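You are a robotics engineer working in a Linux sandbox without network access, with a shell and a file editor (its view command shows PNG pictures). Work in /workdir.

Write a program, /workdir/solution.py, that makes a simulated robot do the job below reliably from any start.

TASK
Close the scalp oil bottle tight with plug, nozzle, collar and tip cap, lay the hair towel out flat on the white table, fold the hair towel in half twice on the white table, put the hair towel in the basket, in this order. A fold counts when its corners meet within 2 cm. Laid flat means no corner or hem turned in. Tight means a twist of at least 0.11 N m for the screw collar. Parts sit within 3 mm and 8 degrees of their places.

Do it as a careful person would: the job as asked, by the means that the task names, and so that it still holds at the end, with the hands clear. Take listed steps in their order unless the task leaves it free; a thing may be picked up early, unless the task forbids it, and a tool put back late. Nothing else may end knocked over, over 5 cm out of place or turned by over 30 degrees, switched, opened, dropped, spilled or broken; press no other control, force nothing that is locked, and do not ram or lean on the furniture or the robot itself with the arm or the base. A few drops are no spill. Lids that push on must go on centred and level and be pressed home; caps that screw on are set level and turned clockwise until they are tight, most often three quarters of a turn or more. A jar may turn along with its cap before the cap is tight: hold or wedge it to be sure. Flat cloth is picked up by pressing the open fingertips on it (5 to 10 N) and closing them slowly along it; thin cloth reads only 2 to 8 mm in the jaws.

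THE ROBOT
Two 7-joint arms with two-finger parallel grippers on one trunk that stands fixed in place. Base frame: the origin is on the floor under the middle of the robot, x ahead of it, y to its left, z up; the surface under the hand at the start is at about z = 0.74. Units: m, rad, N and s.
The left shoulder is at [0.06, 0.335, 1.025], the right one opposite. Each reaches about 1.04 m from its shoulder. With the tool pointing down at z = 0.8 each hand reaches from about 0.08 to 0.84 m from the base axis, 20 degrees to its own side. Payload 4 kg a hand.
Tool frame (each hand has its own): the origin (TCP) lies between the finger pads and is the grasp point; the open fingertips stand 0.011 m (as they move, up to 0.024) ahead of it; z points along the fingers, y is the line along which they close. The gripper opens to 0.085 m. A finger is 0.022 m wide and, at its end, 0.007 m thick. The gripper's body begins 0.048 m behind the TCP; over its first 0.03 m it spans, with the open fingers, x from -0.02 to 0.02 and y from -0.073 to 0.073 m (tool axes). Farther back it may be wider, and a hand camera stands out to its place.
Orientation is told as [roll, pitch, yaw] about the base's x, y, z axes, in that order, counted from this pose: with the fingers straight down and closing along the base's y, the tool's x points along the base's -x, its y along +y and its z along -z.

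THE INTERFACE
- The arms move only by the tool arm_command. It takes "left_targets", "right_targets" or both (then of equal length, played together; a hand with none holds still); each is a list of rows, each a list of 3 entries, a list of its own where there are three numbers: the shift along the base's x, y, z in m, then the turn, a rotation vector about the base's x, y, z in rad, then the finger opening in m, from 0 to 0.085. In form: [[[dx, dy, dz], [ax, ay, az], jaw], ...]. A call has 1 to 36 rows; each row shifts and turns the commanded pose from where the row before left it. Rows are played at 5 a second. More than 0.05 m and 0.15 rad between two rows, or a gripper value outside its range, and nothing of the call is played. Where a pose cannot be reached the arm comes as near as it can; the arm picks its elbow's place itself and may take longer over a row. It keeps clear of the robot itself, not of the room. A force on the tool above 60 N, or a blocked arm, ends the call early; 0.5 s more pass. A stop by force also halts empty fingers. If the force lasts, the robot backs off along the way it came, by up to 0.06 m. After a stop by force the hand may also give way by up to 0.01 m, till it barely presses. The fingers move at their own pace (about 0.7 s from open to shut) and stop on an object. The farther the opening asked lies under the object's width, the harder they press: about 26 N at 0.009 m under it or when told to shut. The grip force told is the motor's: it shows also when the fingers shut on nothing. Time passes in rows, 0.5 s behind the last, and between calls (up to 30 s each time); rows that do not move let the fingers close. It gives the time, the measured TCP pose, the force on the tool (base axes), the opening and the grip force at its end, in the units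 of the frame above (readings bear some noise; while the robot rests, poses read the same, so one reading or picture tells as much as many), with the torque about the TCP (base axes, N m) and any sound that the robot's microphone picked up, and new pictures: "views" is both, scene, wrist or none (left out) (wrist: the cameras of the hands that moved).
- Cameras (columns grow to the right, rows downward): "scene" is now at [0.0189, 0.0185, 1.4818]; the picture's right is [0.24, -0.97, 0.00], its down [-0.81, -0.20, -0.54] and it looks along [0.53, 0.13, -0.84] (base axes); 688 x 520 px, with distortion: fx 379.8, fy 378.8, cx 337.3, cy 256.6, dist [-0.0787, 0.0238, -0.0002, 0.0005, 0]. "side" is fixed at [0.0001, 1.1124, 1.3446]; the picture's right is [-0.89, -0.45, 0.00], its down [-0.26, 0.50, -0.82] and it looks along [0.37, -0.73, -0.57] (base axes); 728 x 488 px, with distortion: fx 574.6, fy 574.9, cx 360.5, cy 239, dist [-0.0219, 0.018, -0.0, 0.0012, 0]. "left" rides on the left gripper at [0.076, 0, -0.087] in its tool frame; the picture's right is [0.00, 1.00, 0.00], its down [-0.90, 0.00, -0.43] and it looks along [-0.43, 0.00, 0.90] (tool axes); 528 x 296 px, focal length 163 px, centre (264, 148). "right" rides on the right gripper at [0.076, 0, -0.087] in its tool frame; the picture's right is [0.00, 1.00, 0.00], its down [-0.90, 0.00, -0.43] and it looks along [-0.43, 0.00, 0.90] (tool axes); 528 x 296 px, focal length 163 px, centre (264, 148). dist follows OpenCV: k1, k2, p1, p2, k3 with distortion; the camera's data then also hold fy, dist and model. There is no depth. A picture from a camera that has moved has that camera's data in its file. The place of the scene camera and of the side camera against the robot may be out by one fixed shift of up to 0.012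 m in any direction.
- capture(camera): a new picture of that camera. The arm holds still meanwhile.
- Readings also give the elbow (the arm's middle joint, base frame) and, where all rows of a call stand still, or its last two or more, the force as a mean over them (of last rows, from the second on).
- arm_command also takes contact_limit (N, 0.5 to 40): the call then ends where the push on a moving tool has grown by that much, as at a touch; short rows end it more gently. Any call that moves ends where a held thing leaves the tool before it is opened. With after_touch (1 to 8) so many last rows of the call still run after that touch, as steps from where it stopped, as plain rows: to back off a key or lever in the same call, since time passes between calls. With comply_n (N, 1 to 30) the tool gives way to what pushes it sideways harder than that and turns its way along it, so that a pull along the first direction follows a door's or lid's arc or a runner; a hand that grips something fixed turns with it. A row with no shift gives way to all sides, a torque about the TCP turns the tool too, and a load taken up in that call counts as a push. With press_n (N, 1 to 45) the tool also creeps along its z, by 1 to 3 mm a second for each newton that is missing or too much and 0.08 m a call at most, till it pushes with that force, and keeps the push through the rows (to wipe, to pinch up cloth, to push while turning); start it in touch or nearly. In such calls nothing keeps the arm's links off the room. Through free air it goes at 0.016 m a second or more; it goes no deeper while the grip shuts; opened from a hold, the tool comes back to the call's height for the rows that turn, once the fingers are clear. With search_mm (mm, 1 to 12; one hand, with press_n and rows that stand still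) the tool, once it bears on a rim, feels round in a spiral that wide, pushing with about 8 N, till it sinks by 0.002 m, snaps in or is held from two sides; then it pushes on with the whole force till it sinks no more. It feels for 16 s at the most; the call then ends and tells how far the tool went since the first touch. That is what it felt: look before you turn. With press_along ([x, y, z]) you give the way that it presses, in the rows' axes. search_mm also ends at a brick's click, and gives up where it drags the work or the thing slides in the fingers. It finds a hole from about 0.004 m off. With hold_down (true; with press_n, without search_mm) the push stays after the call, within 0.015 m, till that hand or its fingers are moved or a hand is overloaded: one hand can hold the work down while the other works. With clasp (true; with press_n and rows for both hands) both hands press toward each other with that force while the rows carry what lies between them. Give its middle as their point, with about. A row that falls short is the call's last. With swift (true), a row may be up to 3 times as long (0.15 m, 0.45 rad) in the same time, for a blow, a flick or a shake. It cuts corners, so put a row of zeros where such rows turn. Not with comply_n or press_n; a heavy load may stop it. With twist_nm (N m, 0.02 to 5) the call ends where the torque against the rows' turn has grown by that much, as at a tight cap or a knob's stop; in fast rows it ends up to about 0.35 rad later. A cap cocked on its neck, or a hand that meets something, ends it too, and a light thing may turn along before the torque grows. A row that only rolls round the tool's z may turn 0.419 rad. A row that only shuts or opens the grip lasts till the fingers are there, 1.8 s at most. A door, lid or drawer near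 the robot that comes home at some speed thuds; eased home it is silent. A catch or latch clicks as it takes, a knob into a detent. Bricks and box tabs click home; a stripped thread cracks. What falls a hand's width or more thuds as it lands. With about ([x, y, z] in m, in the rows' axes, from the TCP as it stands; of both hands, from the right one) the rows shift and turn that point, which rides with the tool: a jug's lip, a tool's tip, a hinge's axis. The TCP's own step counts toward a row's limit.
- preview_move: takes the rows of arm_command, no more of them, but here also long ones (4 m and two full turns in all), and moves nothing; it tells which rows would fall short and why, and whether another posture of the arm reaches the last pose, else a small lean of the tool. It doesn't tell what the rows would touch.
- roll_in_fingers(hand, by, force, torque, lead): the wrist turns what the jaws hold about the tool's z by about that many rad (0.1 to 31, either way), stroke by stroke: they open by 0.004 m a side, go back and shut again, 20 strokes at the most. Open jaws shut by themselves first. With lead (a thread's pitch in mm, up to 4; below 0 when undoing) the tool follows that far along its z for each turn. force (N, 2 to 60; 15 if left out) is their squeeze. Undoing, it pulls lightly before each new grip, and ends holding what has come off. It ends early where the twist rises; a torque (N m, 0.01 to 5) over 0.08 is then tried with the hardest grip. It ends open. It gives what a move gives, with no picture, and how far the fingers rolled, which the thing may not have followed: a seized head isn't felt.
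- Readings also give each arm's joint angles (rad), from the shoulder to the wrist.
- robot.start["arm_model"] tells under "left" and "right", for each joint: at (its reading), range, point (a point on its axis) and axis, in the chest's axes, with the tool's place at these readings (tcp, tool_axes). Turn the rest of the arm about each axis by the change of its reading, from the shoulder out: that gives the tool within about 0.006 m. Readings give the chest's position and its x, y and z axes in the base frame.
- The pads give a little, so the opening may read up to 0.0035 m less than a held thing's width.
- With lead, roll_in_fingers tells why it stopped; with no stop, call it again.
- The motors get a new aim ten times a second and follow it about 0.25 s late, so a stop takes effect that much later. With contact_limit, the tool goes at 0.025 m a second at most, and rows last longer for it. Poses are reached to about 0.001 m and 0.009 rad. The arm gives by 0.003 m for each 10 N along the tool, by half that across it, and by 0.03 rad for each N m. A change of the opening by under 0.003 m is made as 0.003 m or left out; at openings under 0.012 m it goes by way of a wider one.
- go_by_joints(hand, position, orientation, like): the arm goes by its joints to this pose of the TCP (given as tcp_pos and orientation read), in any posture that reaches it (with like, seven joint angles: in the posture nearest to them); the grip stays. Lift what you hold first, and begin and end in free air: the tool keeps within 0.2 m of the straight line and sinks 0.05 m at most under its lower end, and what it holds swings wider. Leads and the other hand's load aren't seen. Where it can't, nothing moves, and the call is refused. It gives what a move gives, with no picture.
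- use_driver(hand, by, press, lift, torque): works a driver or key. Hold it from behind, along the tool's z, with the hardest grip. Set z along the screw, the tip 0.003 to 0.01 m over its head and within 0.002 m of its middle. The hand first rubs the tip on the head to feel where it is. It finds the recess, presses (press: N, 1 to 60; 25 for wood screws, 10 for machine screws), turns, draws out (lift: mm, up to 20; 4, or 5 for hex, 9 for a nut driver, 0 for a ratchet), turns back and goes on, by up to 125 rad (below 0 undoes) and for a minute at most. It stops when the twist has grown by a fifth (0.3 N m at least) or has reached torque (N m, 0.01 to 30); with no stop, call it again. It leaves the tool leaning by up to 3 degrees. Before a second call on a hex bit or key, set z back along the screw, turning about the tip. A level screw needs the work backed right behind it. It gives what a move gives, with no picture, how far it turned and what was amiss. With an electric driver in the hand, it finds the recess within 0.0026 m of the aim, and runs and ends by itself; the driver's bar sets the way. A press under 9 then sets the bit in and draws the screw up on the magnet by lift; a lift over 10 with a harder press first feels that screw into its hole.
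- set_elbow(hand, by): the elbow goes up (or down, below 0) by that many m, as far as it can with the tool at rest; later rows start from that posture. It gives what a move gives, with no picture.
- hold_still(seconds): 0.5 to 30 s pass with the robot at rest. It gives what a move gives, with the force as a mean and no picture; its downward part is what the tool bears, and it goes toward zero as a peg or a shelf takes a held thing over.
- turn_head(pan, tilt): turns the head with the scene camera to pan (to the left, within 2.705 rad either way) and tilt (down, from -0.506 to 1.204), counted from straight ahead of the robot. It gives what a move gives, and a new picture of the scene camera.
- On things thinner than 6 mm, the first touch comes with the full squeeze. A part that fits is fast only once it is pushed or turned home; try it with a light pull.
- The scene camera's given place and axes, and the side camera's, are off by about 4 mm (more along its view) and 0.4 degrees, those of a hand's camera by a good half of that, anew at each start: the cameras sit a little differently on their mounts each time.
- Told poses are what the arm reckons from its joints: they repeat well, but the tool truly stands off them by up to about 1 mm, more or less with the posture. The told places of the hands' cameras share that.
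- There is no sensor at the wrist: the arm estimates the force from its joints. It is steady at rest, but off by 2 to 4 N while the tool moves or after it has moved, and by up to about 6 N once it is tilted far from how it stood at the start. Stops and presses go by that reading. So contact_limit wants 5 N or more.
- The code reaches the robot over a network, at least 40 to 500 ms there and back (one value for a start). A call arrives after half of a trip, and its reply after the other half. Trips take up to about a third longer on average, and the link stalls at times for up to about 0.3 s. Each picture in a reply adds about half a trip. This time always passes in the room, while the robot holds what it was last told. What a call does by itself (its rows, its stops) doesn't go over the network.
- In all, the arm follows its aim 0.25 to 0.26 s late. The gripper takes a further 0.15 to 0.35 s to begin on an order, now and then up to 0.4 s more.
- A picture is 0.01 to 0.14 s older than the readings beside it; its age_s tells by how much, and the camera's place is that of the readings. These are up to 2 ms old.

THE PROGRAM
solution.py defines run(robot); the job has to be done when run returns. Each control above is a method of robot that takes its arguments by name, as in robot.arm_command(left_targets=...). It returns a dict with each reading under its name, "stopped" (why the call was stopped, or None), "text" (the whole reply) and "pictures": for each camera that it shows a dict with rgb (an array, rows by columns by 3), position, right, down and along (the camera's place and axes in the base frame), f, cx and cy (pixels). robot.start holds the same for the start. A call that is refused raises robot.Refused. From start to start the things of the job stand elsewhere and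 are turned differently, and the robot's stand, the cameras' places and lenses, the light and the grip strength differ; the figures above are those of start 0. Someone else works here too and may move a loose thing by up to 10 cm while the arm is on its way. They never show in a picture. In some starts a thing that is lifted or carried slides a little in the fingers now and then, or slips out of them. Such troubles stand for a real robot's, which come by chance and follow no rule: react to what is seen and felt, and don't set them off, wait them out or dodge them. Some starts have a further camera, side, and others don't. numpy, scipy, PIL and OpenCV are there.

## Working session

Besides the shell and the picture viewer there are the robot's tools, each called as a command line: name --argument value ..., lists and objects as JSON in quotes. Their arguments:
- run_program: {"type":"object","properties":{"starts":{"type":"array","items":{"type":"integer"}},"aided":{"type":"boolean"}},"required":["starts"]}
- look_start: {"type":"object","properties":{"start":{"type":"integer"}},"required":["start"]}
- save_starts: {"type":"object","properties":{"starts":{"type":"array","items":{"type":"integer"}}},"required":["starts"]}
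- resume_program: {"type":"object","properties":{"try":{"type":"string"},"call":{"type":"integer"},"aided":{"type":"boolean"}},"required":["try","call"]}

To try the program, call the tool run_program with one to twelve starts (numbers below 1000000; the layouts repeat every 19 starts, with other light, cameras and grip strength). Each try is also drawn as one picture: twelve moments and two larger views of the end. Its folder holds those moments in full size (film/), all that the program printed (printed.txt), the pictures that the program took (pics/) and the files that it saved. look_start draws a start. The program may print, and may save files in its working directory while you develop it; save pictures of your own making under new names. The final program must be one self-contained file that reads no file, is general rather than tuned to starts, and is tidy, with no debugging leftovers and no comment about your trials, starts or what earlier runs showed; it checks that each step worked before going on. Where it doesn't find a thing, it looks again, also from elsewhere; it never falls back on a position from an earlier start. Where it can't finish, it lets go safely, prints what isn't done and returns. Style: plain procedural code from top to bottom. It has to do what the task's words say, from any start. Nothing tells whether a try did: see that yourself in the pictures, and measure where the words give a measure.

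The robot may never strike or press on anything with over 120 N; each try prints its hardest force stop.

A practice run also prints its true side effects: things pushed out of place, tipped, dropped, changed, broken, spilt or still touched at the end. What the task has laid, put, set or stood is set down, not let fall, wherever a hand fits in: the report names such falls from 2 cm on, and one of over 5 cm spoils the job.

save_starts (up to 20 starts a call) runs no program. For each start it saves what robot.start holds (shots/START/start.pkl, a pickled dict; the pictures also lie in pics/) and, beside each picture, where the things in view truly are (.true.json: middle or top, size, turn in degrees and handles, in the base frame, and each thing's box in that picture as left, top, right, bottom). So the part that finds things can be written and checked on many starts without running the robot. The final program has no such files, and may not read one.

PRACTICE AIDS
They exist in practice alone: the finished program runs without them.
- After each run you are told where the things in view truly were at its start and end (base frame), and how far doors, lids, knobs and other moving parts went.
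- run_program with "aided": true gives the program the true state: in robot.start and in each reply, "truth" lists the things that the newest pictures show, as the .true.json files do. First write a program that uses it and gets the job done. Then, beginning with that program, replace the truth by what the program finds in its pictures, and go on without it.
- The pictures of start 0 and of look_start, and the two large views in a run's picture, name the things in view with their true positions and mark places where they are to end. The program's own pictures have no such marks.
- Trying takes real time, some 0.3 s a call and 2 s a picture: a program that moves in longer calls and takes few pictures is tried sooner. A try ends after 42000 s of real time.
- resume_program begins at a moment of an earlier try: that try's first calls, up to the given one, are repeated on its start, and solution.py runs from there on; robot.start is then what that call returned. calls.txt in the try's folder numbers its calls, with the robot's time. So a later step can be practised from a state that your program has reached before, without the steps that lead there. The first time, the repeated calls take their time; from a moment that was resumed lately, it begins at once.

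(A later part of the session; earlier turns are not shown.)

View /workdir/runs/061_start200/film.png

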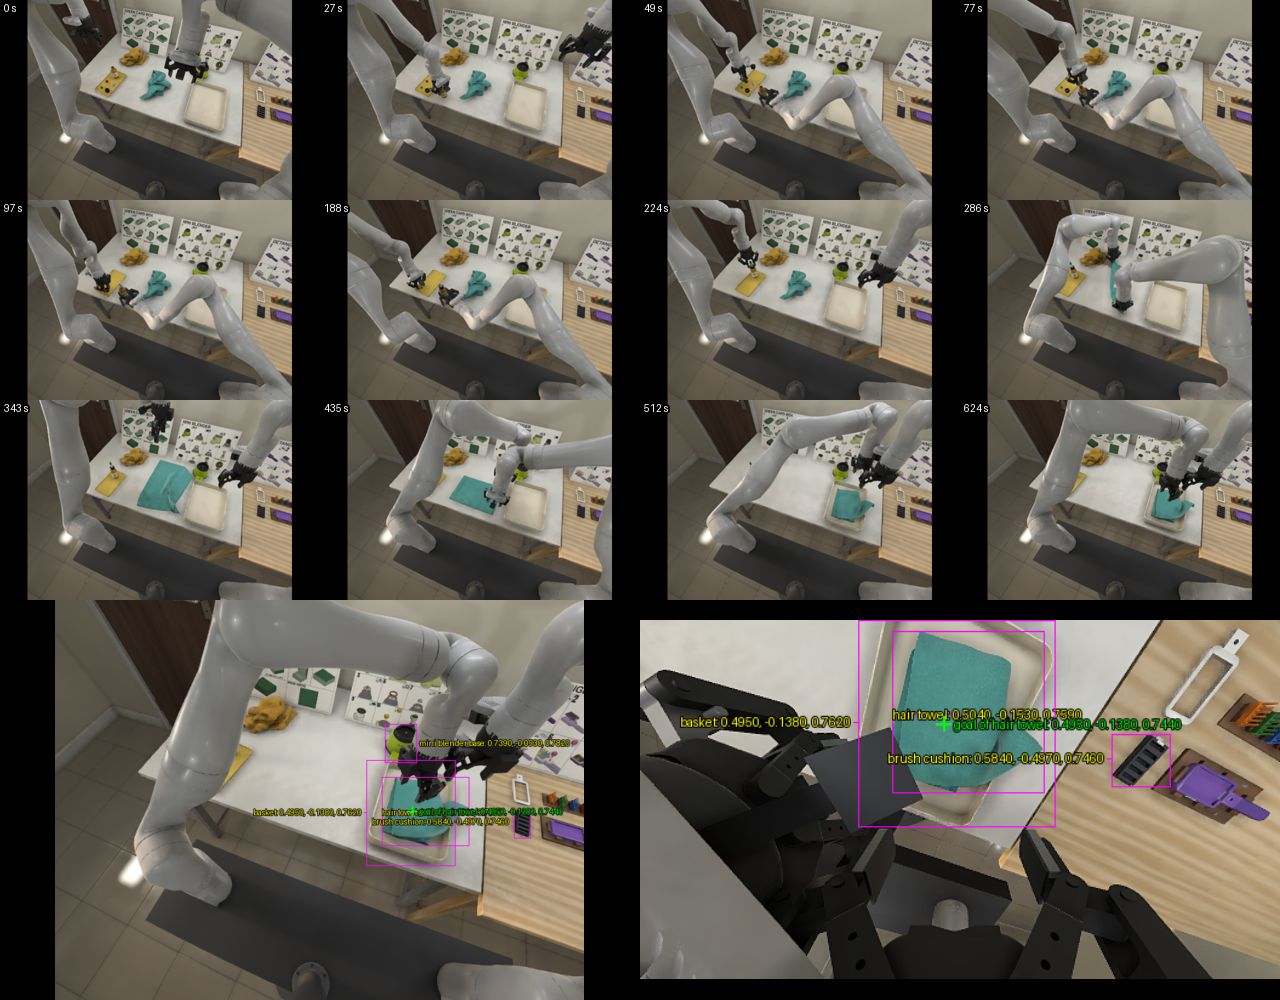

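```bash
cd /workdir; ls; ls runs | tail -5; wc -l dev/s*.py; cat dev/s1.py
```

```text
__pycache__
dev
pics
runs
shots
solution.py
start0
tools
v
061_start208
061_start209
061_start210
061_start211
062_start201
   223 dev/s1.py
   265 dev/s2.py
   210 dev/s3.py
   463 dev/s4.py
   456 dev/s4_059.py
    45 dev/s5.py
    48 dev/see.py
  1324 dev/solution_054.py
  1170 dev/solution_061.py
  4204 total
"""Closes the scalp oil bottle, then lays the hair towel out flat, folds it twice and puts it in the basket.

Places are in the base frame, in m and rad. The left hand fits the bottle's parts while the right one holds the bottle.
The towel is taken up and trailed out until it lies flat; each fold is aimed at the corners that the hands' cameras see.
"""
import itertools

import cv2
import numpy as np
from scipy import ndimage, optimize
from scipy.spatial.transform import Rotation

HANDS = ("left", "right")
SHOULDER = {"left": np.array([0.06, 0.335, 1.025]), "right": np.array([0.06, -0.335, 1.025])}
DOWN = np.diag([-1.0, 1.0, -1.0])
OPEN = 0.085
LENS = np.array([0.076, 0.0, -0.087])
LENS_AXES = np.array([[0.0, 1.0, 0.0], [-0.903, 0.0, -0.43], [-0.43, 0.0, 0.903]])

TABLE, TRAY_FLOOR, CLEAR = 0.74, 0.744, 0.93
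CELL = 0.002

# Tones are limits of lightness, redness and blueness. Step is how much yellower a dish is than the table.
DISHES = {
    "tray": dict(sides=(0.22, 0.13), rim=0.748, step=0.3, tones=[(4.6, 6), (-0.05, 0.22), (-1, -0.2)]),
    "basket": dict(sides=(0.31, 0.23), rim=0.785, step=0.05, tones=[(4.8, 6), (-0.05, 0.1), (-0.25, 0.03)]),
}

# Width is what the fingers grip, tips is how high over the thing's foot they end, and seat is how high over the bottle's
# foot a part's foot sits. Disc and ring are the height and radius of its coloured face and of its sharpest round edge.
RED, GREEN = [(3, 6), (0.5, 3), (-0.6, 0.3)], [(4, 6), (-2, -0.2), (-1.2, -0.2)]
BLACK, PALE = [(2, 4.55), (-0.2, 0.4), (-0.8, 0.3)], [(4.6, 6), (-0.15, 0.2), (-0.35, 0.2)]
AMBER = [(4.3, 6), (0.19, 0.5), (-1.2, -0.3)]
ROUND = {
    "bottle": dict(width=0.042, tips=0.04, seat=0.0, height=0.1, disc=(0.072, 0.021), ring=(0.1, 0.0105), tones=AMBER),
    "plug": dict(width=0.011, tips=0.012, seat=0.091, height=0.019, disc=(0.01, 0.01), ring=(0.01, 0.01), tones=RED),
    "nozzle": dict(width=0.017, tips=0.004, seat=0.102, height=0.038, disc=(0.005, 0.01), ring=(0.002, 0.011), tones=PALE),
    "collar": dict(width=0.03, tips=0.008, seat=0.0895, height=0.019, disc=(0.015, 0.015), ring=(0.019, 0.015), tones=BLACK),
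    "cap": dict(width=0.014, tips=0.0075, seat=0.131, height=0.016, disc=(0.012, 0.007), ring=(0.016, 0.007), tones=GREEN),
    "closed bottle": dict(width=0.03, tips=0.0975, seat=0.0, height=0.147, disc=(0.143, 0.007), ring=(0.1085, 0.015), tones=GREEN),
}
PARTS = ("plug", "nozzle", "collar", "cap")

# The towel's sides, and how far from a side hem the fingers pinch and how much of the cloth stays beyond them.
LONG, SHORT = 0.454, 0.297
SLANT = np.arctan2(SHORT, LONG)
INSET, FLAP = 0.027, 0.035

# For one, two and four layers: the opening, the press, the TCP's height, the tilt that puts the outer finger on the table
# and the least width at which they count as held.
PINCHES = {1: (0.058, 8, 0.031, 0.0, 0.0015), 2: (0.06, 11, 0.034, 0.06, 0.003), 4: (0.066, 15, 0.047, 0.24, 0.008)}

# The towel after no, one and two folds and in the basket: its sides along x and y, the slack on them, how far its outline
# may stray from them, where it lies from the towel's place and the height from which it is looked at.
SHAPES = (dict(sides=[LONG, SHORT], slack=0.012, gap=0.012, middle=(0, 0), height=1.12),
          dict(sides=[0.222, 0.302], slack=0.011, gap=0.016, middle=(-0.08, 0), height=1.02),
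          dict(sides=[0.227, 0.154], slack=0.015, gap=0.016, middle=(-0.08, 0.07), height=0.98),
          dict(sides=[0.224, 0.15], slack=0.02, gap=0.02))

now = {}
place = {}
jaws = {"left": OPEN, "right": OPEN}
stretch = {"left": 0.722, "right": 0.722}
mounts = {}
whites = {}


# Geometry

def rot(vector):
    return Rotation.from_rotvec(vector).as_matrix()


def unit(vector):
    return np.asarray(vector, float) / (np.linalg.norm(vector) + 1e-12)


def heading(vector):
    return float(np.arctan2(vector[1], vector[0]))


def toward(angle):
    return np.array([np.cos(angle), np.sin(angle)])


def across(vector):
    return np.array([-vector[1], vector[0]])


def spun(vector, angle):
    return rot([0, 0, angle])[:2, :2] @ vector


def nearest_turn(angle, wanted, period=2 * np.pi):
    return angle + period * np.round((wanted - angle) / period)


def least_gap(points, others):
    return np.linalg.norm(np.reshape(points, (-1, 1, 2)) - np.reshape(others, (-1, 2)), axis=2).min(initial=1.0)


def at_height(xy, z):
    return np.concatenate([xy, np.full((*xy.shape[:-1], 1), z)], -1)


def grid(middle, size, cell=CELL, turn=0.0):
    steps = np.arange(-size / 2, size / 2, cell)
    return middle + steps[:, None, None] * toward(turn) + steps[:, None] * across(toward(turn))


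# Pictures

def table_colour(rgb):
    """The colour in which a camera shows the white table, the palest part of its picture, even if most of it is burnt out."""
    pale = rgb.min(2)
    usable = rgb[(pale > 0.7 * np.percentile(pale, 92)) & (rgb.max(2) < 253)]
    return np.median(usable / usable[:, 2:], axis=0) * np.percentile(rgb[..., 2], 92)


def mount_error(picture):
    """How far a hand's camera sits off its told place, in its own axes, from the edges of the open finger pads."""
    tip, root, near, far, inner, middle, outer = 0.0098, -0.0246, 0.0098, -0.0095, 0.0423, 0.0454, 0.0506
    edges = np.array([[(near, inner, tip), (near, outer, tip)], [(near, middle, root), (near, outer, root)],
                      [(near, middle, tip), (near, middle, root)], [(near, outer, tip), (near, outer, root)],
                      [(far, inner, tip), (far, inner, root)], [(near, inner, tip), (far, inner, tip)]])
    edges = (np.concatenate([edges, edges * [1, -1, 1]]) - LENS) @ LENS_AXES.T
    points = edges[:, :1] + np.linspace(0.15, 0.85, 12)[:, None] * (edges[:, 1:] - edges[:, :1])
    light = np.sqrt(picture["rgb"].mean(2) + 4.0)
    slopes = [ndimage.gaussian_filter(light, 1.0, order=order) for order in ((0, 1), (1, 0))]

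    def misfit(error):
        seen = points - error
        at = picture["f"] * seen[..., :2] / seen[..., 2:] + [picture["cx"] - 0.5, picture["cy"] - 0.5]
        slope = np.stack([ndimage.map_coordinates(part, [at[..., 1], at[..., 0]], order=1).mean(1) for part in slopes], 1)
        along = at[:, -1] - at[:, 0]
        steep = np.abs(slope[:, 0] * along[:, 1] - slope[:, 1] * along[:, 0]) / np.linalg.norm(along, axis=1)
        return -np.sum(np.log(steep + 0.15))

    steps = np.arange(-0.006, 0.0061, 0.001)
    return refined(misfit, np.array(min(itertools.product(steps, steps, 1.5 * steps), key=misfit)))


def refined(misfit, first):
    simplex = first + 0.0006 * np.eye(len(first) + 1, len(first))
    return optimize.minimize(misfit, first, method="Nelder-Mead", options={"initial_simplex": simplex, "xatol": 2e-5}).x


def sample(picture, xy, z):
    """The colours that a hand's camera shows at places of one height; NaN where it doesn't show them."""
    seen = (at_height(xy, z) - picture["position"]) @ picture["axes"].T
    scale = picture["f"] / np.where(seen[..., 2] > 0.01, seen[..., 2], np.nan)
    at = np.nan_to_num([picture["cy"] + scale * seen[..., 1] - 0.5, picture["cx"] + scale * seen[..., 0] - 0.5], nan=-9)
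    return np.stack([ndimage.map_coordinates(picture["rgb"][..., i], at, float, order=1, cval=np.nan) for i in range(3)], -1)


def tones(rgb):
    """Lightness, redness and blueness, as logarithms."""
    red, green, blue = np.moveaxis(np.log(rgb + 12.0), -1, 0)
    return np.stack([green, red - green, blue - green], -1)


def within(tone, limits):
    low, high = np.transpose(limits)
    return ((low < tone) & (tone < high)).all(-1)


def front_edge(picture, behind):
    """The x of the table's front edge: the farthest long step from dark to white before a place. Or None."""
    xy = grid(behind - [0.15, 0], 0.5)
    light = np.nan_to_num(sample(picture, xy, TABLE)[..., 2] / 200, nan=2)
    step = np.median((light[6:] - light[:-6]) * (np.abs(light[6:] - 1) < 0.4), axis=1)
    steep = xy[3:-3, 0, 0][step > max(0.15, 0.5 * step.max())]
    return steep[steep > steep[-1] - 0.02].mean() if len(steep) else None


def find_dish(picture, dish, middle, size):
    """The middle and heading of the tray or the basket: a rectangle that is yellower than what lies round it. Or None."""
    cell, best, found = 0.004, 0.42, None
    half = np.round(np.array(dish["sides"]) / 2 / cell).astype(int)
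    for turn in np.radians(np.arange(-90, 90, 2)):
        xy = grid(middle, size, cell, turn)
        tone = tones(sample(picture, xy, dish["rim"]))
        floor = ndimage.uniform_filter(1.0 * within(tone, dish["tones"]), 2 * half - 6)
        blue, sides = ndimage.gaussian_filter(tone[..., 2], 1.2), []
        for axis, way in itertools.product((0, 1), (1, -1)):
            step = np.nan_to_num(np.roll(blue, -2 * way, axis) - np.roll(blue, 2 * way, axis))
            side = ndimage.uniform_filter1d(np.tanh(step / dish["step"]), 2 * half[1 - axis] - 10, 1 - axis)
            sides.append(np.roll(side, -way * half[axis], axis).clip(0))
        score = floor * np.sqrt(np.mean(sides, 0) * np.sort(sides, 0)[1])
        if score.max() > best:
            best, found = score.max(), (xy[np.unravel_index(score.argmax(), score.shape)], turn)
    log("   dish", dish["sides"], found, round(best, 2))
    return found


def find_round(picture, thing, foot, middle, size):
    """The place of the bottle or a part: a disc of its size and colour, with other colours on all sides. Or None."""
    z, radius = thing["disc"]
    xy, offsets = grid(middle, size, 0.001), grid(np.zeros(2), 0.07, 0.001)
    before_fingers = dict(picture, rgb=picture["rgb"][:round(picture["cy"] + 0.08 * picture["f"])])
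    tone = tones(sample(before_fingers, xy, foot + z))
    own, apart = 1.0 * within(tone, thing["tones"]), np.linalg.norm(offsets, axis=2)
    disc, ring = apart < radius, (apart > radius + 0.003) & (apart < radius + 0.012)
    sides = [ring & (offsets @ way > 0.7 * apart) for way in toward(np.arange(8) * np.pi / 4).T]
    like_it = np.max([cv2.filter2D(own + np.isnan(tone[..., 0]), -1, side / side.sum()) for side in sides], 0)
    score = cv2.filter2D(own, -1, disc / disc.sum()) - like_it
    log("   round", thing["width"], round(score.max(), 2), xy[np.unravel_index(score.argmax(), score.shape)].round(4))
    return xy[np.unravel_index(score.argmax(), score.shape)] if score.max() > 0.4 else None


def round_middle(picture, thing, foot, near):
    """The middle of a round thing seen from straight above, and the share of its edges that run round it."""
    z, radius = thing["ring"]
    rings = np.arange(0.45 * radius, radius + 0.003, 0.0005)[:, None, None] * toward(np.arange(48) * np.pi / 24).T

    def edges(xy):
        return np.nan_to_num(np.diff(tones(sample(picture, xy + rings, foot + z)), axis=0)) * [0.5, 1, 1]

    def blur(xy):
        return -np.sum(edges(xy).mean(axis=1) ** 2)

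    best = refined(blur, min(grid(near, 0.012, 0.0015).reshape(-1, 2), key=blur))
    return best, -blur(best) / (np.sum((edges(best) ** 2).mean(axis=1)) + 1e-9)
```

```bash
cd /workdir; cat dev/s2.py
```

```text
# Moving the hands

def note(reply):
    """Keeps a reply's readings, takes the colour cast off its pictures and puts their cameras where they truly sit."""
    now.update(reply)
    now["pictures"] = {hand: dict(picture) for hand, picture in (reply.get("pictures") or {}).items() if hand in HANDS}
    for hand, picture in now["pictures"].items():
        picture["rgb"] = 200 * np.minimum(picture["rgb"] / whites[hand], 255 / whites[hand].max())
        picture["axes"] = np.array([picture["right"], picture["down"], picture["along"]])
        picture["position"] = picture["position"] + mounts[hand] @ picture["axes"]
    watch(reply)
    return now


def tcp(hand):
    return np.array(now[hand + "_tcp_pos"], float)


def width(hand):
    return now[hand + "_width"]


def holds(hand):
    return width(hand) > jaws[hand] + 0.0015


def tool_axes(pose):
    """A pose is x, y, z, the yaw of the upright tool, and its lean about the base's x and y."""
    return rot([pose[4], pose[5], 0]) @ rot([0, 0, pose[3]]) @ DOWN


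def easy_yaw(hand, xy):
    """The yaw at which the last joint stands in the middle of its range."""
    return heading(np.asarray(xy[:2]) - SHOULDER[hand][:2]) - np.pi


def pose_of(hand):
    axes = Rotation.from_euler("xyz", now[hand + "_orientation"]).as_matrix() @ DOWN
    lean = np.cross([0, 0, -1], axes[:, 2])
    lean = unit(lean) * np.arctan2(np.linalg.norm(lean), -axes[2, 2])
    wound = now[hand + "_joint angles"][6] * (-1 if hand == "left" else 1)
    yaw = nearest_turn(heading(-(rot(-lean) @ axes)[:, 0]), easy_yaw(hand, tcp(hand)) + wound)
    return np.array([*tcp(hand), yaw, lean[0], lean[1]])


def reachable(hand, pose):
    upper, fore, wrist = 0.421, 0.314, 0.31
    fingers = tool_axes(pose)[:, 2]
    line = pose[:3] - wrist * fingers - SHOULDER[hand]
    span = np.linalg.norm(line)
    if not 0.252 < span < stretch[hand]:
        return False
    line /= span
    along = (upper ** 2 - fore ** 2 + span ** 2) / (2 * span)
    elbow = along * line + np.sqrt(upper ** 2 - along ** 2) * unit(np.array([0, 0, 1]) - line[2] * line)
    return (span * line - elbow) @ fingers / fore > np.cos(1.8)


def upright(xy, z, yaw):
    return np.array([xy[0], xy[1], z, yaw, 0, 0])


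def shifted(pose, dx=0.0, dy=0.0, dz=0.0):
    return pose + np.array([dx, dy, dz, 0, 0, 0])


def pose_at(hand, point, yaw=None):
    """The pose at a point, leaning from or to the shoulder no more than the reach asks for."""
    out = toward(easy_yaw(hand, point) + np.pi)
    yaw = easy_yaw(hand, point) if yaw is None else yaw
    way = 1 if np.linalg.norm(np.add(point, [0, 0, 0.31]) - SHOULDER[hand]) > 0.26 else -1
    for angle in way * np.arange(0, 1.6, 0.02):
        pose = np.array([*point, yaw, angle * out[1], -angle * out[0]])
        if reachable(hand, pose):
            break
    return pose


def level_pose(hand, point, yaw):
    """The pose at a point with both fingertips at one height: it leans only about the line along which they close."""
    out = easy_yaw(hand, point) + np.pi
    way = nearest_turn(yaw, out, np.pi)
    for lean in sorted(np.arange(-0.3, 0.62, 0.02), key=abs):
        twist = np.sign(out - way) * np.clip(2 * lean, 0, min(abs(out - way), 0.25))
        x, y = toward(way + twist)
        pose = np.array([*point, yaw + twist, lean * y, -lean * x])
        if reachable(hand, pose):
            return pose
    return pose_at(hand, point, yaw)


def raised(hand):
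    here = pose_of(hand)
    return pose_at(hand, (*here[:2], max(here[2], CLEAR)), here[3])


def aside(hand):
    return pose_at(hand, (0.46, place["towel"][1] + (0.36 if hand == "left" else -0.36), 1.02))


def row(first, second, jaw):
    turn = Rotation.from_matrix(tool_axes(second) @ tool_axes(first).T).as_rotvec()
    return [(second - first)[:3].tolist(), turn.tolist(), float(jaw)]


def still(jaw, count=1):
    return [[[0, 0, 0], [0, 0, 0], float(jaw)] for _ in range(count)]


def play(robot, rows, views="none", **options):
    count = len(next(iter(rows.values())))
    for first in range(0, count, 36):
        part = {hand + "_targets": own[first:first + 36] for hand, own in rows.items()}
        note(robot.arm_command(**part, views=views, **options))
        jaws.update({hand: own[first:first + 36][-1][2] for hand, own in rows.items()})
        if now["stopped"]:
            break
    return now


def travel(robot, paths, step=0.045, jaw=None, **options):
    """Takes each hand through its list of poses; the hands pass their n-th poses together."""
    at = {hand: pose_of(hand) for hand in paths}
    rows = {hand: [] for hand in paths}
    for leg in zip(*paths.values()):
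        goals = dict(zip(paths, leg))
        need = max(max(np.linalg.norm(goals[hand][:3] - at[hand][:3]) / step,
                       np.linalg.norm(goals[hand][3:] - at[hand][3:]) / 0.135) for hand in paths)
        for hand in paths:
            poses = np.linspace(at[hand], goals[hand], max(1, int(np.ceil(need))) + 1)
            rows[hand] += [row(a, b, jaws[hand] if jaw is None else jaw) for a, b in zip(poses, poses[1:])]
        at = goals
    play(robot, rows, **options)
    shortfall(at, options)
    return now


def move(robot, hand, *poses, **options):
    return travel(robot, {hand: poses}, **options)


def twisted(hand):
    return abs(now[hand + "_joint angles"][2]) > 1.2 or now[hand + "_joint angles"][1] < -0.2


def straighten(robot, hand, pose):
    """Takes a free hand to a pose by the joints, with the elbow over the line from shoulder to wrist."""
    way, easy = -1 if hand == "left" else 1, easy_yaw(hand, pose)
    like = [way * (easy + np.pi), 0.4, 0.0, 1.4, 0.0, 1.35, way * (pose[3] - easy)]
    orientation = Rotation.from_matrix(tool_axes(pose) @ DOWN).as_euler("xyz")
    try:
        note(robot.go_by_joints(hand=hand, position=pose[:3].tolist(), orientation=orientation.tolist(), like=like))
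        show("straightened", hand)
    except robot.Refused as refusal:
        print("The", hand, "arm keeps its posture:", refusal)


def swing_elbow(robot, hand, by):
    try:
        note(robot.set_elbow(hand=hand, by=by))
        log("elbow", now[hand + "_elbow"])
    except robot.Refused as refusal:
        print("The", hand, "elbow stays where it is:", refusal)


def look(robot, poses):
    """Lifts the free hands, takes them to poses and gives their cameras' pictures."""
    travel(robot, {hand: [raised(hand), pose] for hand, pose in poses.items()}, jaw=OPEN, views="wrist")
    astray = [hand for hand in HANDS[::-1] if hand in poses and (twisted(hand) or np.linalg.norm(tcp(hand) - poses[hand][:3]) > 0.05)]
    for hand in astray:
        straighten(robot, hand, poses[hand])
    if astray:
        play(robot, {hand: still(OPEN) for hand in poses}, views="wrist")
    return now["pictures"]


# Finding things

def survey(robot):
    """Finds the towel, the table's edge, the tray and the basket from high above, and picks the places to work at."""
    for hand in HANDS:
        picture = robot.start["pictures"][hand]
        whites[hand], mounts[hand] = table_colour(picture["rgb"]), mount_error(picture)
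    note(robot.start)
    for x, y in ((0.5, 0.28), (0.58, 0.4), (0.42, 0.18)):
        poses = {"left": pose_at("left", (x, y, 1.16), -np.pi), "right": pose_at("right", (x, y - 0.48, 1.14), -np.pi)}
        for hand in filter(twisted, HANDS):
            straighten(robot, hand, poses[hand])
        pictures = look(robot, poses)
        heap = towel_outline(pictures["left"], np.array([x, y - 0.1]), TABLE + 0.02)
        if heap is None:
            continue
        edge = front_edge(pictures["left"], heap.mean(0))
        tray = find_dish(pictures["left"], DISHES["tray"], heap.mean(0) + [0, 0.3], 0.8)
        basket = find_dish(pictures["right"], DISHES["basket"], heap.mean(0) - [0, 0.33], 0.64)
        if edge and tray and basket:
            place.update(heap=heap, edge=edge, tray=tray, basket=basket, towel=np.array([edge + 0.25, basket[0][1] + 0.327]))
            return True
    return False


def outside(name, xy):
    """How far a place lies outside the rim of the tray or the basket; below 0 inside it."""
    middle, turn = place[name]
    return (np.abs(spun(xy - middle, -turn)) - np.array(DISHES[name]["sides"]) / 2).max()


def foot_at(xy):
    return TRAY_FLOOR if outside("tray", xy) < 0 else TABLE


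def search(robot, names):
    """Looks over the tray and, where that isn't enough, round it. Notes where the things stand, or None."""
    place.update(dict.fromkeys(names))
    for offset in ((0, 0), (-0.07, -0.14), (0.08, -0.1), (-0.03, 0.12)):
        middle = place["tray"][0] + offset
        picture = look(robot, {"left": pose_at("left", (middle[0] - 0.04, middle[1], 0.96), -np.pi)})["left"]
        for name in names:
            if place[name] is None:
                place[name] = find_round(picture, ROUND[name], TRAY_FLOOR, middle, 0.3)
        if all(place[name] is not None for name in names):
            return True
    return False


def look_down(robot, xy, z, yaw):
    """The left camera's picture from 0.15 m straight above a point."""
    here, pose = pose_of("left"), upright(xy + LENS[0] * toward(yaw), z + 0.15 + LENS[2], yaw)
    far = np.linalg.norm(here[:2] - pose[:2]) > 0.02 or abs(here[3] - yaw) > 0.1
    over = [upright(here, max(here[2], CLEAR), here[3]), upright(pose, CLEAR, yaw)] if far else []
    return move(robot, "left", *over, pose, jaw=0.05, views="wrist")["pictures"]["left"]


def clear_yaw(name):
    """The yaw at which the left hand keeps clear of the bottle and the other parts while it looks at a thing and grips it."""
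    others = [place[other] for other in PARTS if other != name and place[other] is not None]

    def room(yaw):
        ahead, side = toward(yaw), across(toward(yaw))
        spans = ((LENS[0], 0.06), (0, 0.06), (-LENS[0], 0.04))
        hand = [along * ahead + way * half * side for along, half in spans for way in (-1, 0, 1)]
        fingers = [way * (ROUND[name]["width"] / 2 + 0.013) * side for way in (-1, 1)]
        return min(least_gap(place[name] + hand, place["bottle"]) - 0.04, least_gap(place[name] + fingers, others) - 0.025, 0.025)

    return max(place["yaw"] + np.arange(0, 4.5, 0.2), key=room) if name in PARTS else place["yaw"]


def locate(robot, name):
    """Measures an upright thing from straight above, and searches anew if it has moved. Gives the hand's yaw, or None."""
    thing = ROUND[name]
    for _ in range(6):
        if place[name] is None and not search(robot, [name]):
            break
        guess, foot, yaw = place[name], foot_at(place[name]), clear_yaw(name)
        picture = look_down(robot, guess, foot + thing["ring"][0], yaw)
        place[name] = find_round(picture, thing, foot, guess, 0.12)
        if place[name] is not None and np.linalg.norm(place[name] - guess) < 0.007:
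            place[name], share = round_middle(picture, thing, foot, place[name])
            measured(name, place[name], share)
            if share > 0.3:
                return yaw
            place[name] = None
    return None
```

```bash
cd /workdir; cat dev/s3.py
```

```text
# The bottle

def tips_ahead(opening):
    """How far the fingertips stand ahead of the TCP at an opening."""
    return float(np.interp(opening, [0, 0.015, 0.03, 0.05, 0.06, OPEN], [0.024, 0.0238, 0.023, 0.0205, 0.019, 0.011]))


def grip_height(name):
    """The height of the TCP over the foot of a held thing."""
    return ROUND[name]["tips"] + tips_ahead(ROUND[name]["width"])


def has(hand, name):
    return holds(hand) and abs(width(hand) - ROUND[name]["width"]) < 0.0045


def release(robot, name):
    play(robot, {"left": still(ROUND[name]["width"] + 0.016)})
    move(robot, "left", raised("left"), step=0.03)


def pick(robot, name):
    """Grips a thing from above with the left hand and lifts it a little.

    On the closed bottle the fingers stay wider than the nozzle, so that they can't drag it over if the collar slips out."""
    for _ in range(3):
        yaw = locate(robot, name)
        if yaw is None:
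            break
        xy, z = place[name], foot_at(place[name]) + grip_height(name)
        jaw = ROUND[name]["width"] + 0.018
        move(robot, "left", upright(xy, tcp("left")[2], yaw), upright(xy, z + 0.008, yaw), step=0.025, jaw=jaw)
        if not now["stopped"]:
            move(robot, "left", upright(xy, z, yaw))
            play(robot, {"left": still(0.023 if name == "closed bottle" else 0)})
            show("gripped " + name, "left")
        if has("left", name):
            move(robot, "left", upright(xy, z + 0.006, yaw), step=0.003)
            if has("left", name):
                return True
        release(robot, name)
    return False


def set_down(robot, name, xy):
    """Lowers the held thing till it stands, and lets it go."""
    z, yaw = foot_at(xy) + grip_height(name), pose_of("left")[3]
    move(robot, "left", upright(xy, z + 0.004, yaw), step=0.01)
    move(robot, "left", upright(xy, z - 0.002, yaw), step=0.003, contact_limit=6)
    release(robot, name)
    place[name] = xy


def carry_bottle(robot, name, goal):
    """Carries the bottle to a place, round the parts and the towel, just over the table and with a step over the tray's rim."""
    others = [place[part] for part in PARTS if place[part] is not None] + list(place["heap"][::10])
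    for _ in range(4):
        if not pick(robot, name):
            break
        start, yaw = place[name], pose_of("left")[3]

        def way(via):
            return np.vstack([np.linspace(a, b, 2 + int(np.linalg.norm(b - a) / 0.014))[1:] for a, b in ((start, via), (via, goal))])

        ways = map(way, grid((start + goal) / 2, 0.2, 0.02).reshape(-1, 2))
        best = max(ways, key=lambda points: min(least_gap(points, others), 0.055) - 0.0007 * len(points))
        feet = [np.interp(abs(outside("tray", xy)), [0.033, 0.048], [TABLE + 0.018, foot_at(xy) + 0.006]) for xy in best]
        move(robot, "left", *[upright(xy, foot + grip_height(name), yaw) for xy, foot in zip(best, feet)])
        peek(robot, "carried", name)
        if has("left", name) and not now["stopped"]:
            set_down(robot, name, goal)
            where(robot, "left", goal)
            return True
        release(robot, name)
        place[name] = tcp("left")[:2]
    return False


def holding_poses():
    """The right hand's pose round the bottle, nearly level, and the pose from which it gets there."""
    way, lean = toward(place["yaw"]), np.radians(85)
    hold = np.array([*(place["bottle"] - 0.006 * way), TABLE + 0.048, place["yaw"] + np.pi, lean * way[1], -lean * way[0]])
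    return hold, shifted(hold, *(-0.09 * way))


def hold_bottle(robot):
    """Grips the bottle's body from the side with the right hand."""
    for _ in range(3):
        if locate(robot, "bottle") is None:
            break
        back = holding_poses()[1]
        move(robot, "right", shifted(back, dz=0.12), back, jaw=OPEN)
        seen = place["bottle"]
        if locate(robot, "bottle") is not None and np.linalg.norm(place["bottle"] - seen) < 0.01:
            move(robot, "right", holding_poses()[0], step=0.02)
            play(robot, {"right": still(0)})
            show("holding", "right")
            if has("right", "bottle"):
                return True
            play(robot, {"right": still(OPEN)})
        move(robot, "right", back, shifted(back, dz=0.12))
    return False


def top_is(robot, name):
    """Whether the held bottle shows this part on top; notes where its axis stands."""
    thing = ROUND[name]
    foot, (z, radius) = TABLE + thing["seat"], thing["disc"]
    picture = look_down(robot, place["bottle"], foot + thing["ring"][0], place["yaw"])
    middle, share = round_middle(picture, thing, foot, place["bottle"])
    circle = middle + 0.8 * radius * toward(np.arange(24) * np.pi / 12).T
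    coloured = within(tones(sample(picture, circle, foot + z)), thing["tones"]).mean()
    measured("top " + name, middle, share, coloured)
    if share > 0.3:
        place["bottle"] = middle
    return share > 0.3 and coloured > 0.4


def set_on_bottle(robot, name):
    """Lowers the held part onto the bottle, and feels for its seat where it doesn't sink in by itself.

    A part that has slid in the fingers leaves the hand standing a little higher."""
    lead_in = {"plug": 0.0075, "nozzle": 0.003, "collar": 0.0095, "cap": 0.0075}[name]
    home, neck, yaw = TABLE + ROUND[name]["seat"] + grip_height(name), place["bottle"], place["yaw"]
    over = home + (0.06 if name == "collar" else 0.018)
    move(robot, "left", raised("left"), upright(neck, max(CLEAR, over), yaw), upright(neck, over + 0.005, yaw), step=0.035)
    peek(robot, "brought", name)
    if not has("left", name):
        return False
    move(robot, "left", upright(neck, over, yaw))
    move(robot, "left", upright(neck, home - 0.002, yaw), step=0.004, contact_limit=6)
    show("touch %.1f" % (1000 * (tcp("left")[2] - home)), "left")
    play(robot, {"left": still(0, 3)}, press_n=9)
    show("light %.1f" % (1000 * (tcp("left")[2] - home)), "left")
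    if tcp("left")[2] > home + lead_in:
        play(robot, {"left": still(0, 4)}, press_n=12, search_mm=4)
        show("search %.1f" % (1000 * (tcp("left")[2] - home)), "left")
    return has("left", name) and tcp("left")[2] < home + lead_in + 0.006


def press_home(robot, name):
    """Presses the held plug or cap till it snaps, if need be with the shut fingertips on its top."""
    snapped = "snap" in play(robot, {"left": still(0, 8)}, press_n=26)["text"]
    show("pressed %.1f" % (1000 * (tcp("left")[2] - TABLE - ROUND[name]["seat"] - grip_height(name))), "left")
    release(robot, name)
    if snapped:
        return True
    top = upright(place["bottle"], TABLE + ROUND[name]["seat"] + ROUND[name]["height"] + tips_ahead(0), place["yaw"])
    play(robot, {"left": still(0)})
    move(robot, "left", shifted(top, dz=0.012), step=0.02)
    move(robot, "left", top, step=0.004, contact_limit=6)
    snapped = "snap" in play(robot, {"left": still(0, 10)}, press_n=45)["text"]
    gap = tcp("left")[2] - top[2]
    show("thumb %.1f" % (1000 * gap), "left")
    move(robot, "left", raised("left"), step=0.02)
    return snapped or gap < 0.0015


def screw_tight(robot, name):
    """Turns the collar clockwise till it stands the twist asked for."""
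    for _ in range(4):
        tight = "rose to the torque" in note(robot.roll_in_fingers(hand="left", by=14.0, force=15, torque=0.2, lead=3))["text"]
        show("rolled %.1f" % (1000 * (tcp("left")[2] - TABLE - ROUND[name]["seat"] - grip_height(name))), "left")
        if tight:
            break
    release(robot, name)
    return tight


def fit(robot, name):
    """Takes a part from where it stands, puts it on the held bottle and makes it fast."""
    for _ in range(3):
        if not pick(robot, name):
            break
        if set_on_bottle(robot, name):
            fast = {"plug": press_home, "collar": screw_tight, "cap": press_home}.get(name)
            if fast is None:
                release(robot, name)
            if (fast is None or fast(robot, name)) and top_is(robot, name):
                place[name] = None
                return True
            break
        if holds("left"):
            move(robot, "left", raised("left"), upright(place[name], CLEAR, clear_yaw(name)), step=0.035)
            set_down(robot, name, place[name])
        else:
            place[name] = None
        top_is(robot, ("bottle", *PARTS)[PARTS.index(name)])
    return False


def close_bottle(robot):
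    """Closes the bottle where both hands reach it, between the towel and the tray, and stands it back in its place."""
    if not search(robot, ("bottle", *PARTS)):
        print("The bottle or one of its parts is not to be seen.")
        return False
    home = place["bottle"]
    spot = np.array([place["edge"] + 0.07, place["towel"][1] + 0.203])
    place["yaw"] = heading(spot - SHOULDER["right"][:2]) - 2 * np.pi
    if not (carry_bottle(robot, "bottle", spot) and hold_bottle(robot)):
        return False
    top_is(robot, "bottle")
    closed = all(fit(robot, name) for name in PARTS)
    back = holding_poses()[1]
    play(robot, {"right": still(OPEN)})
    move(robot, "right", back, shifted(back, dz=0.12), aside("right"))
    place["closed bottle"], place["yaw"] = place["bottle"], heading(home - spot) - np.pi
    return closed and carry_bottle(robot, "closed bottle", home)
```

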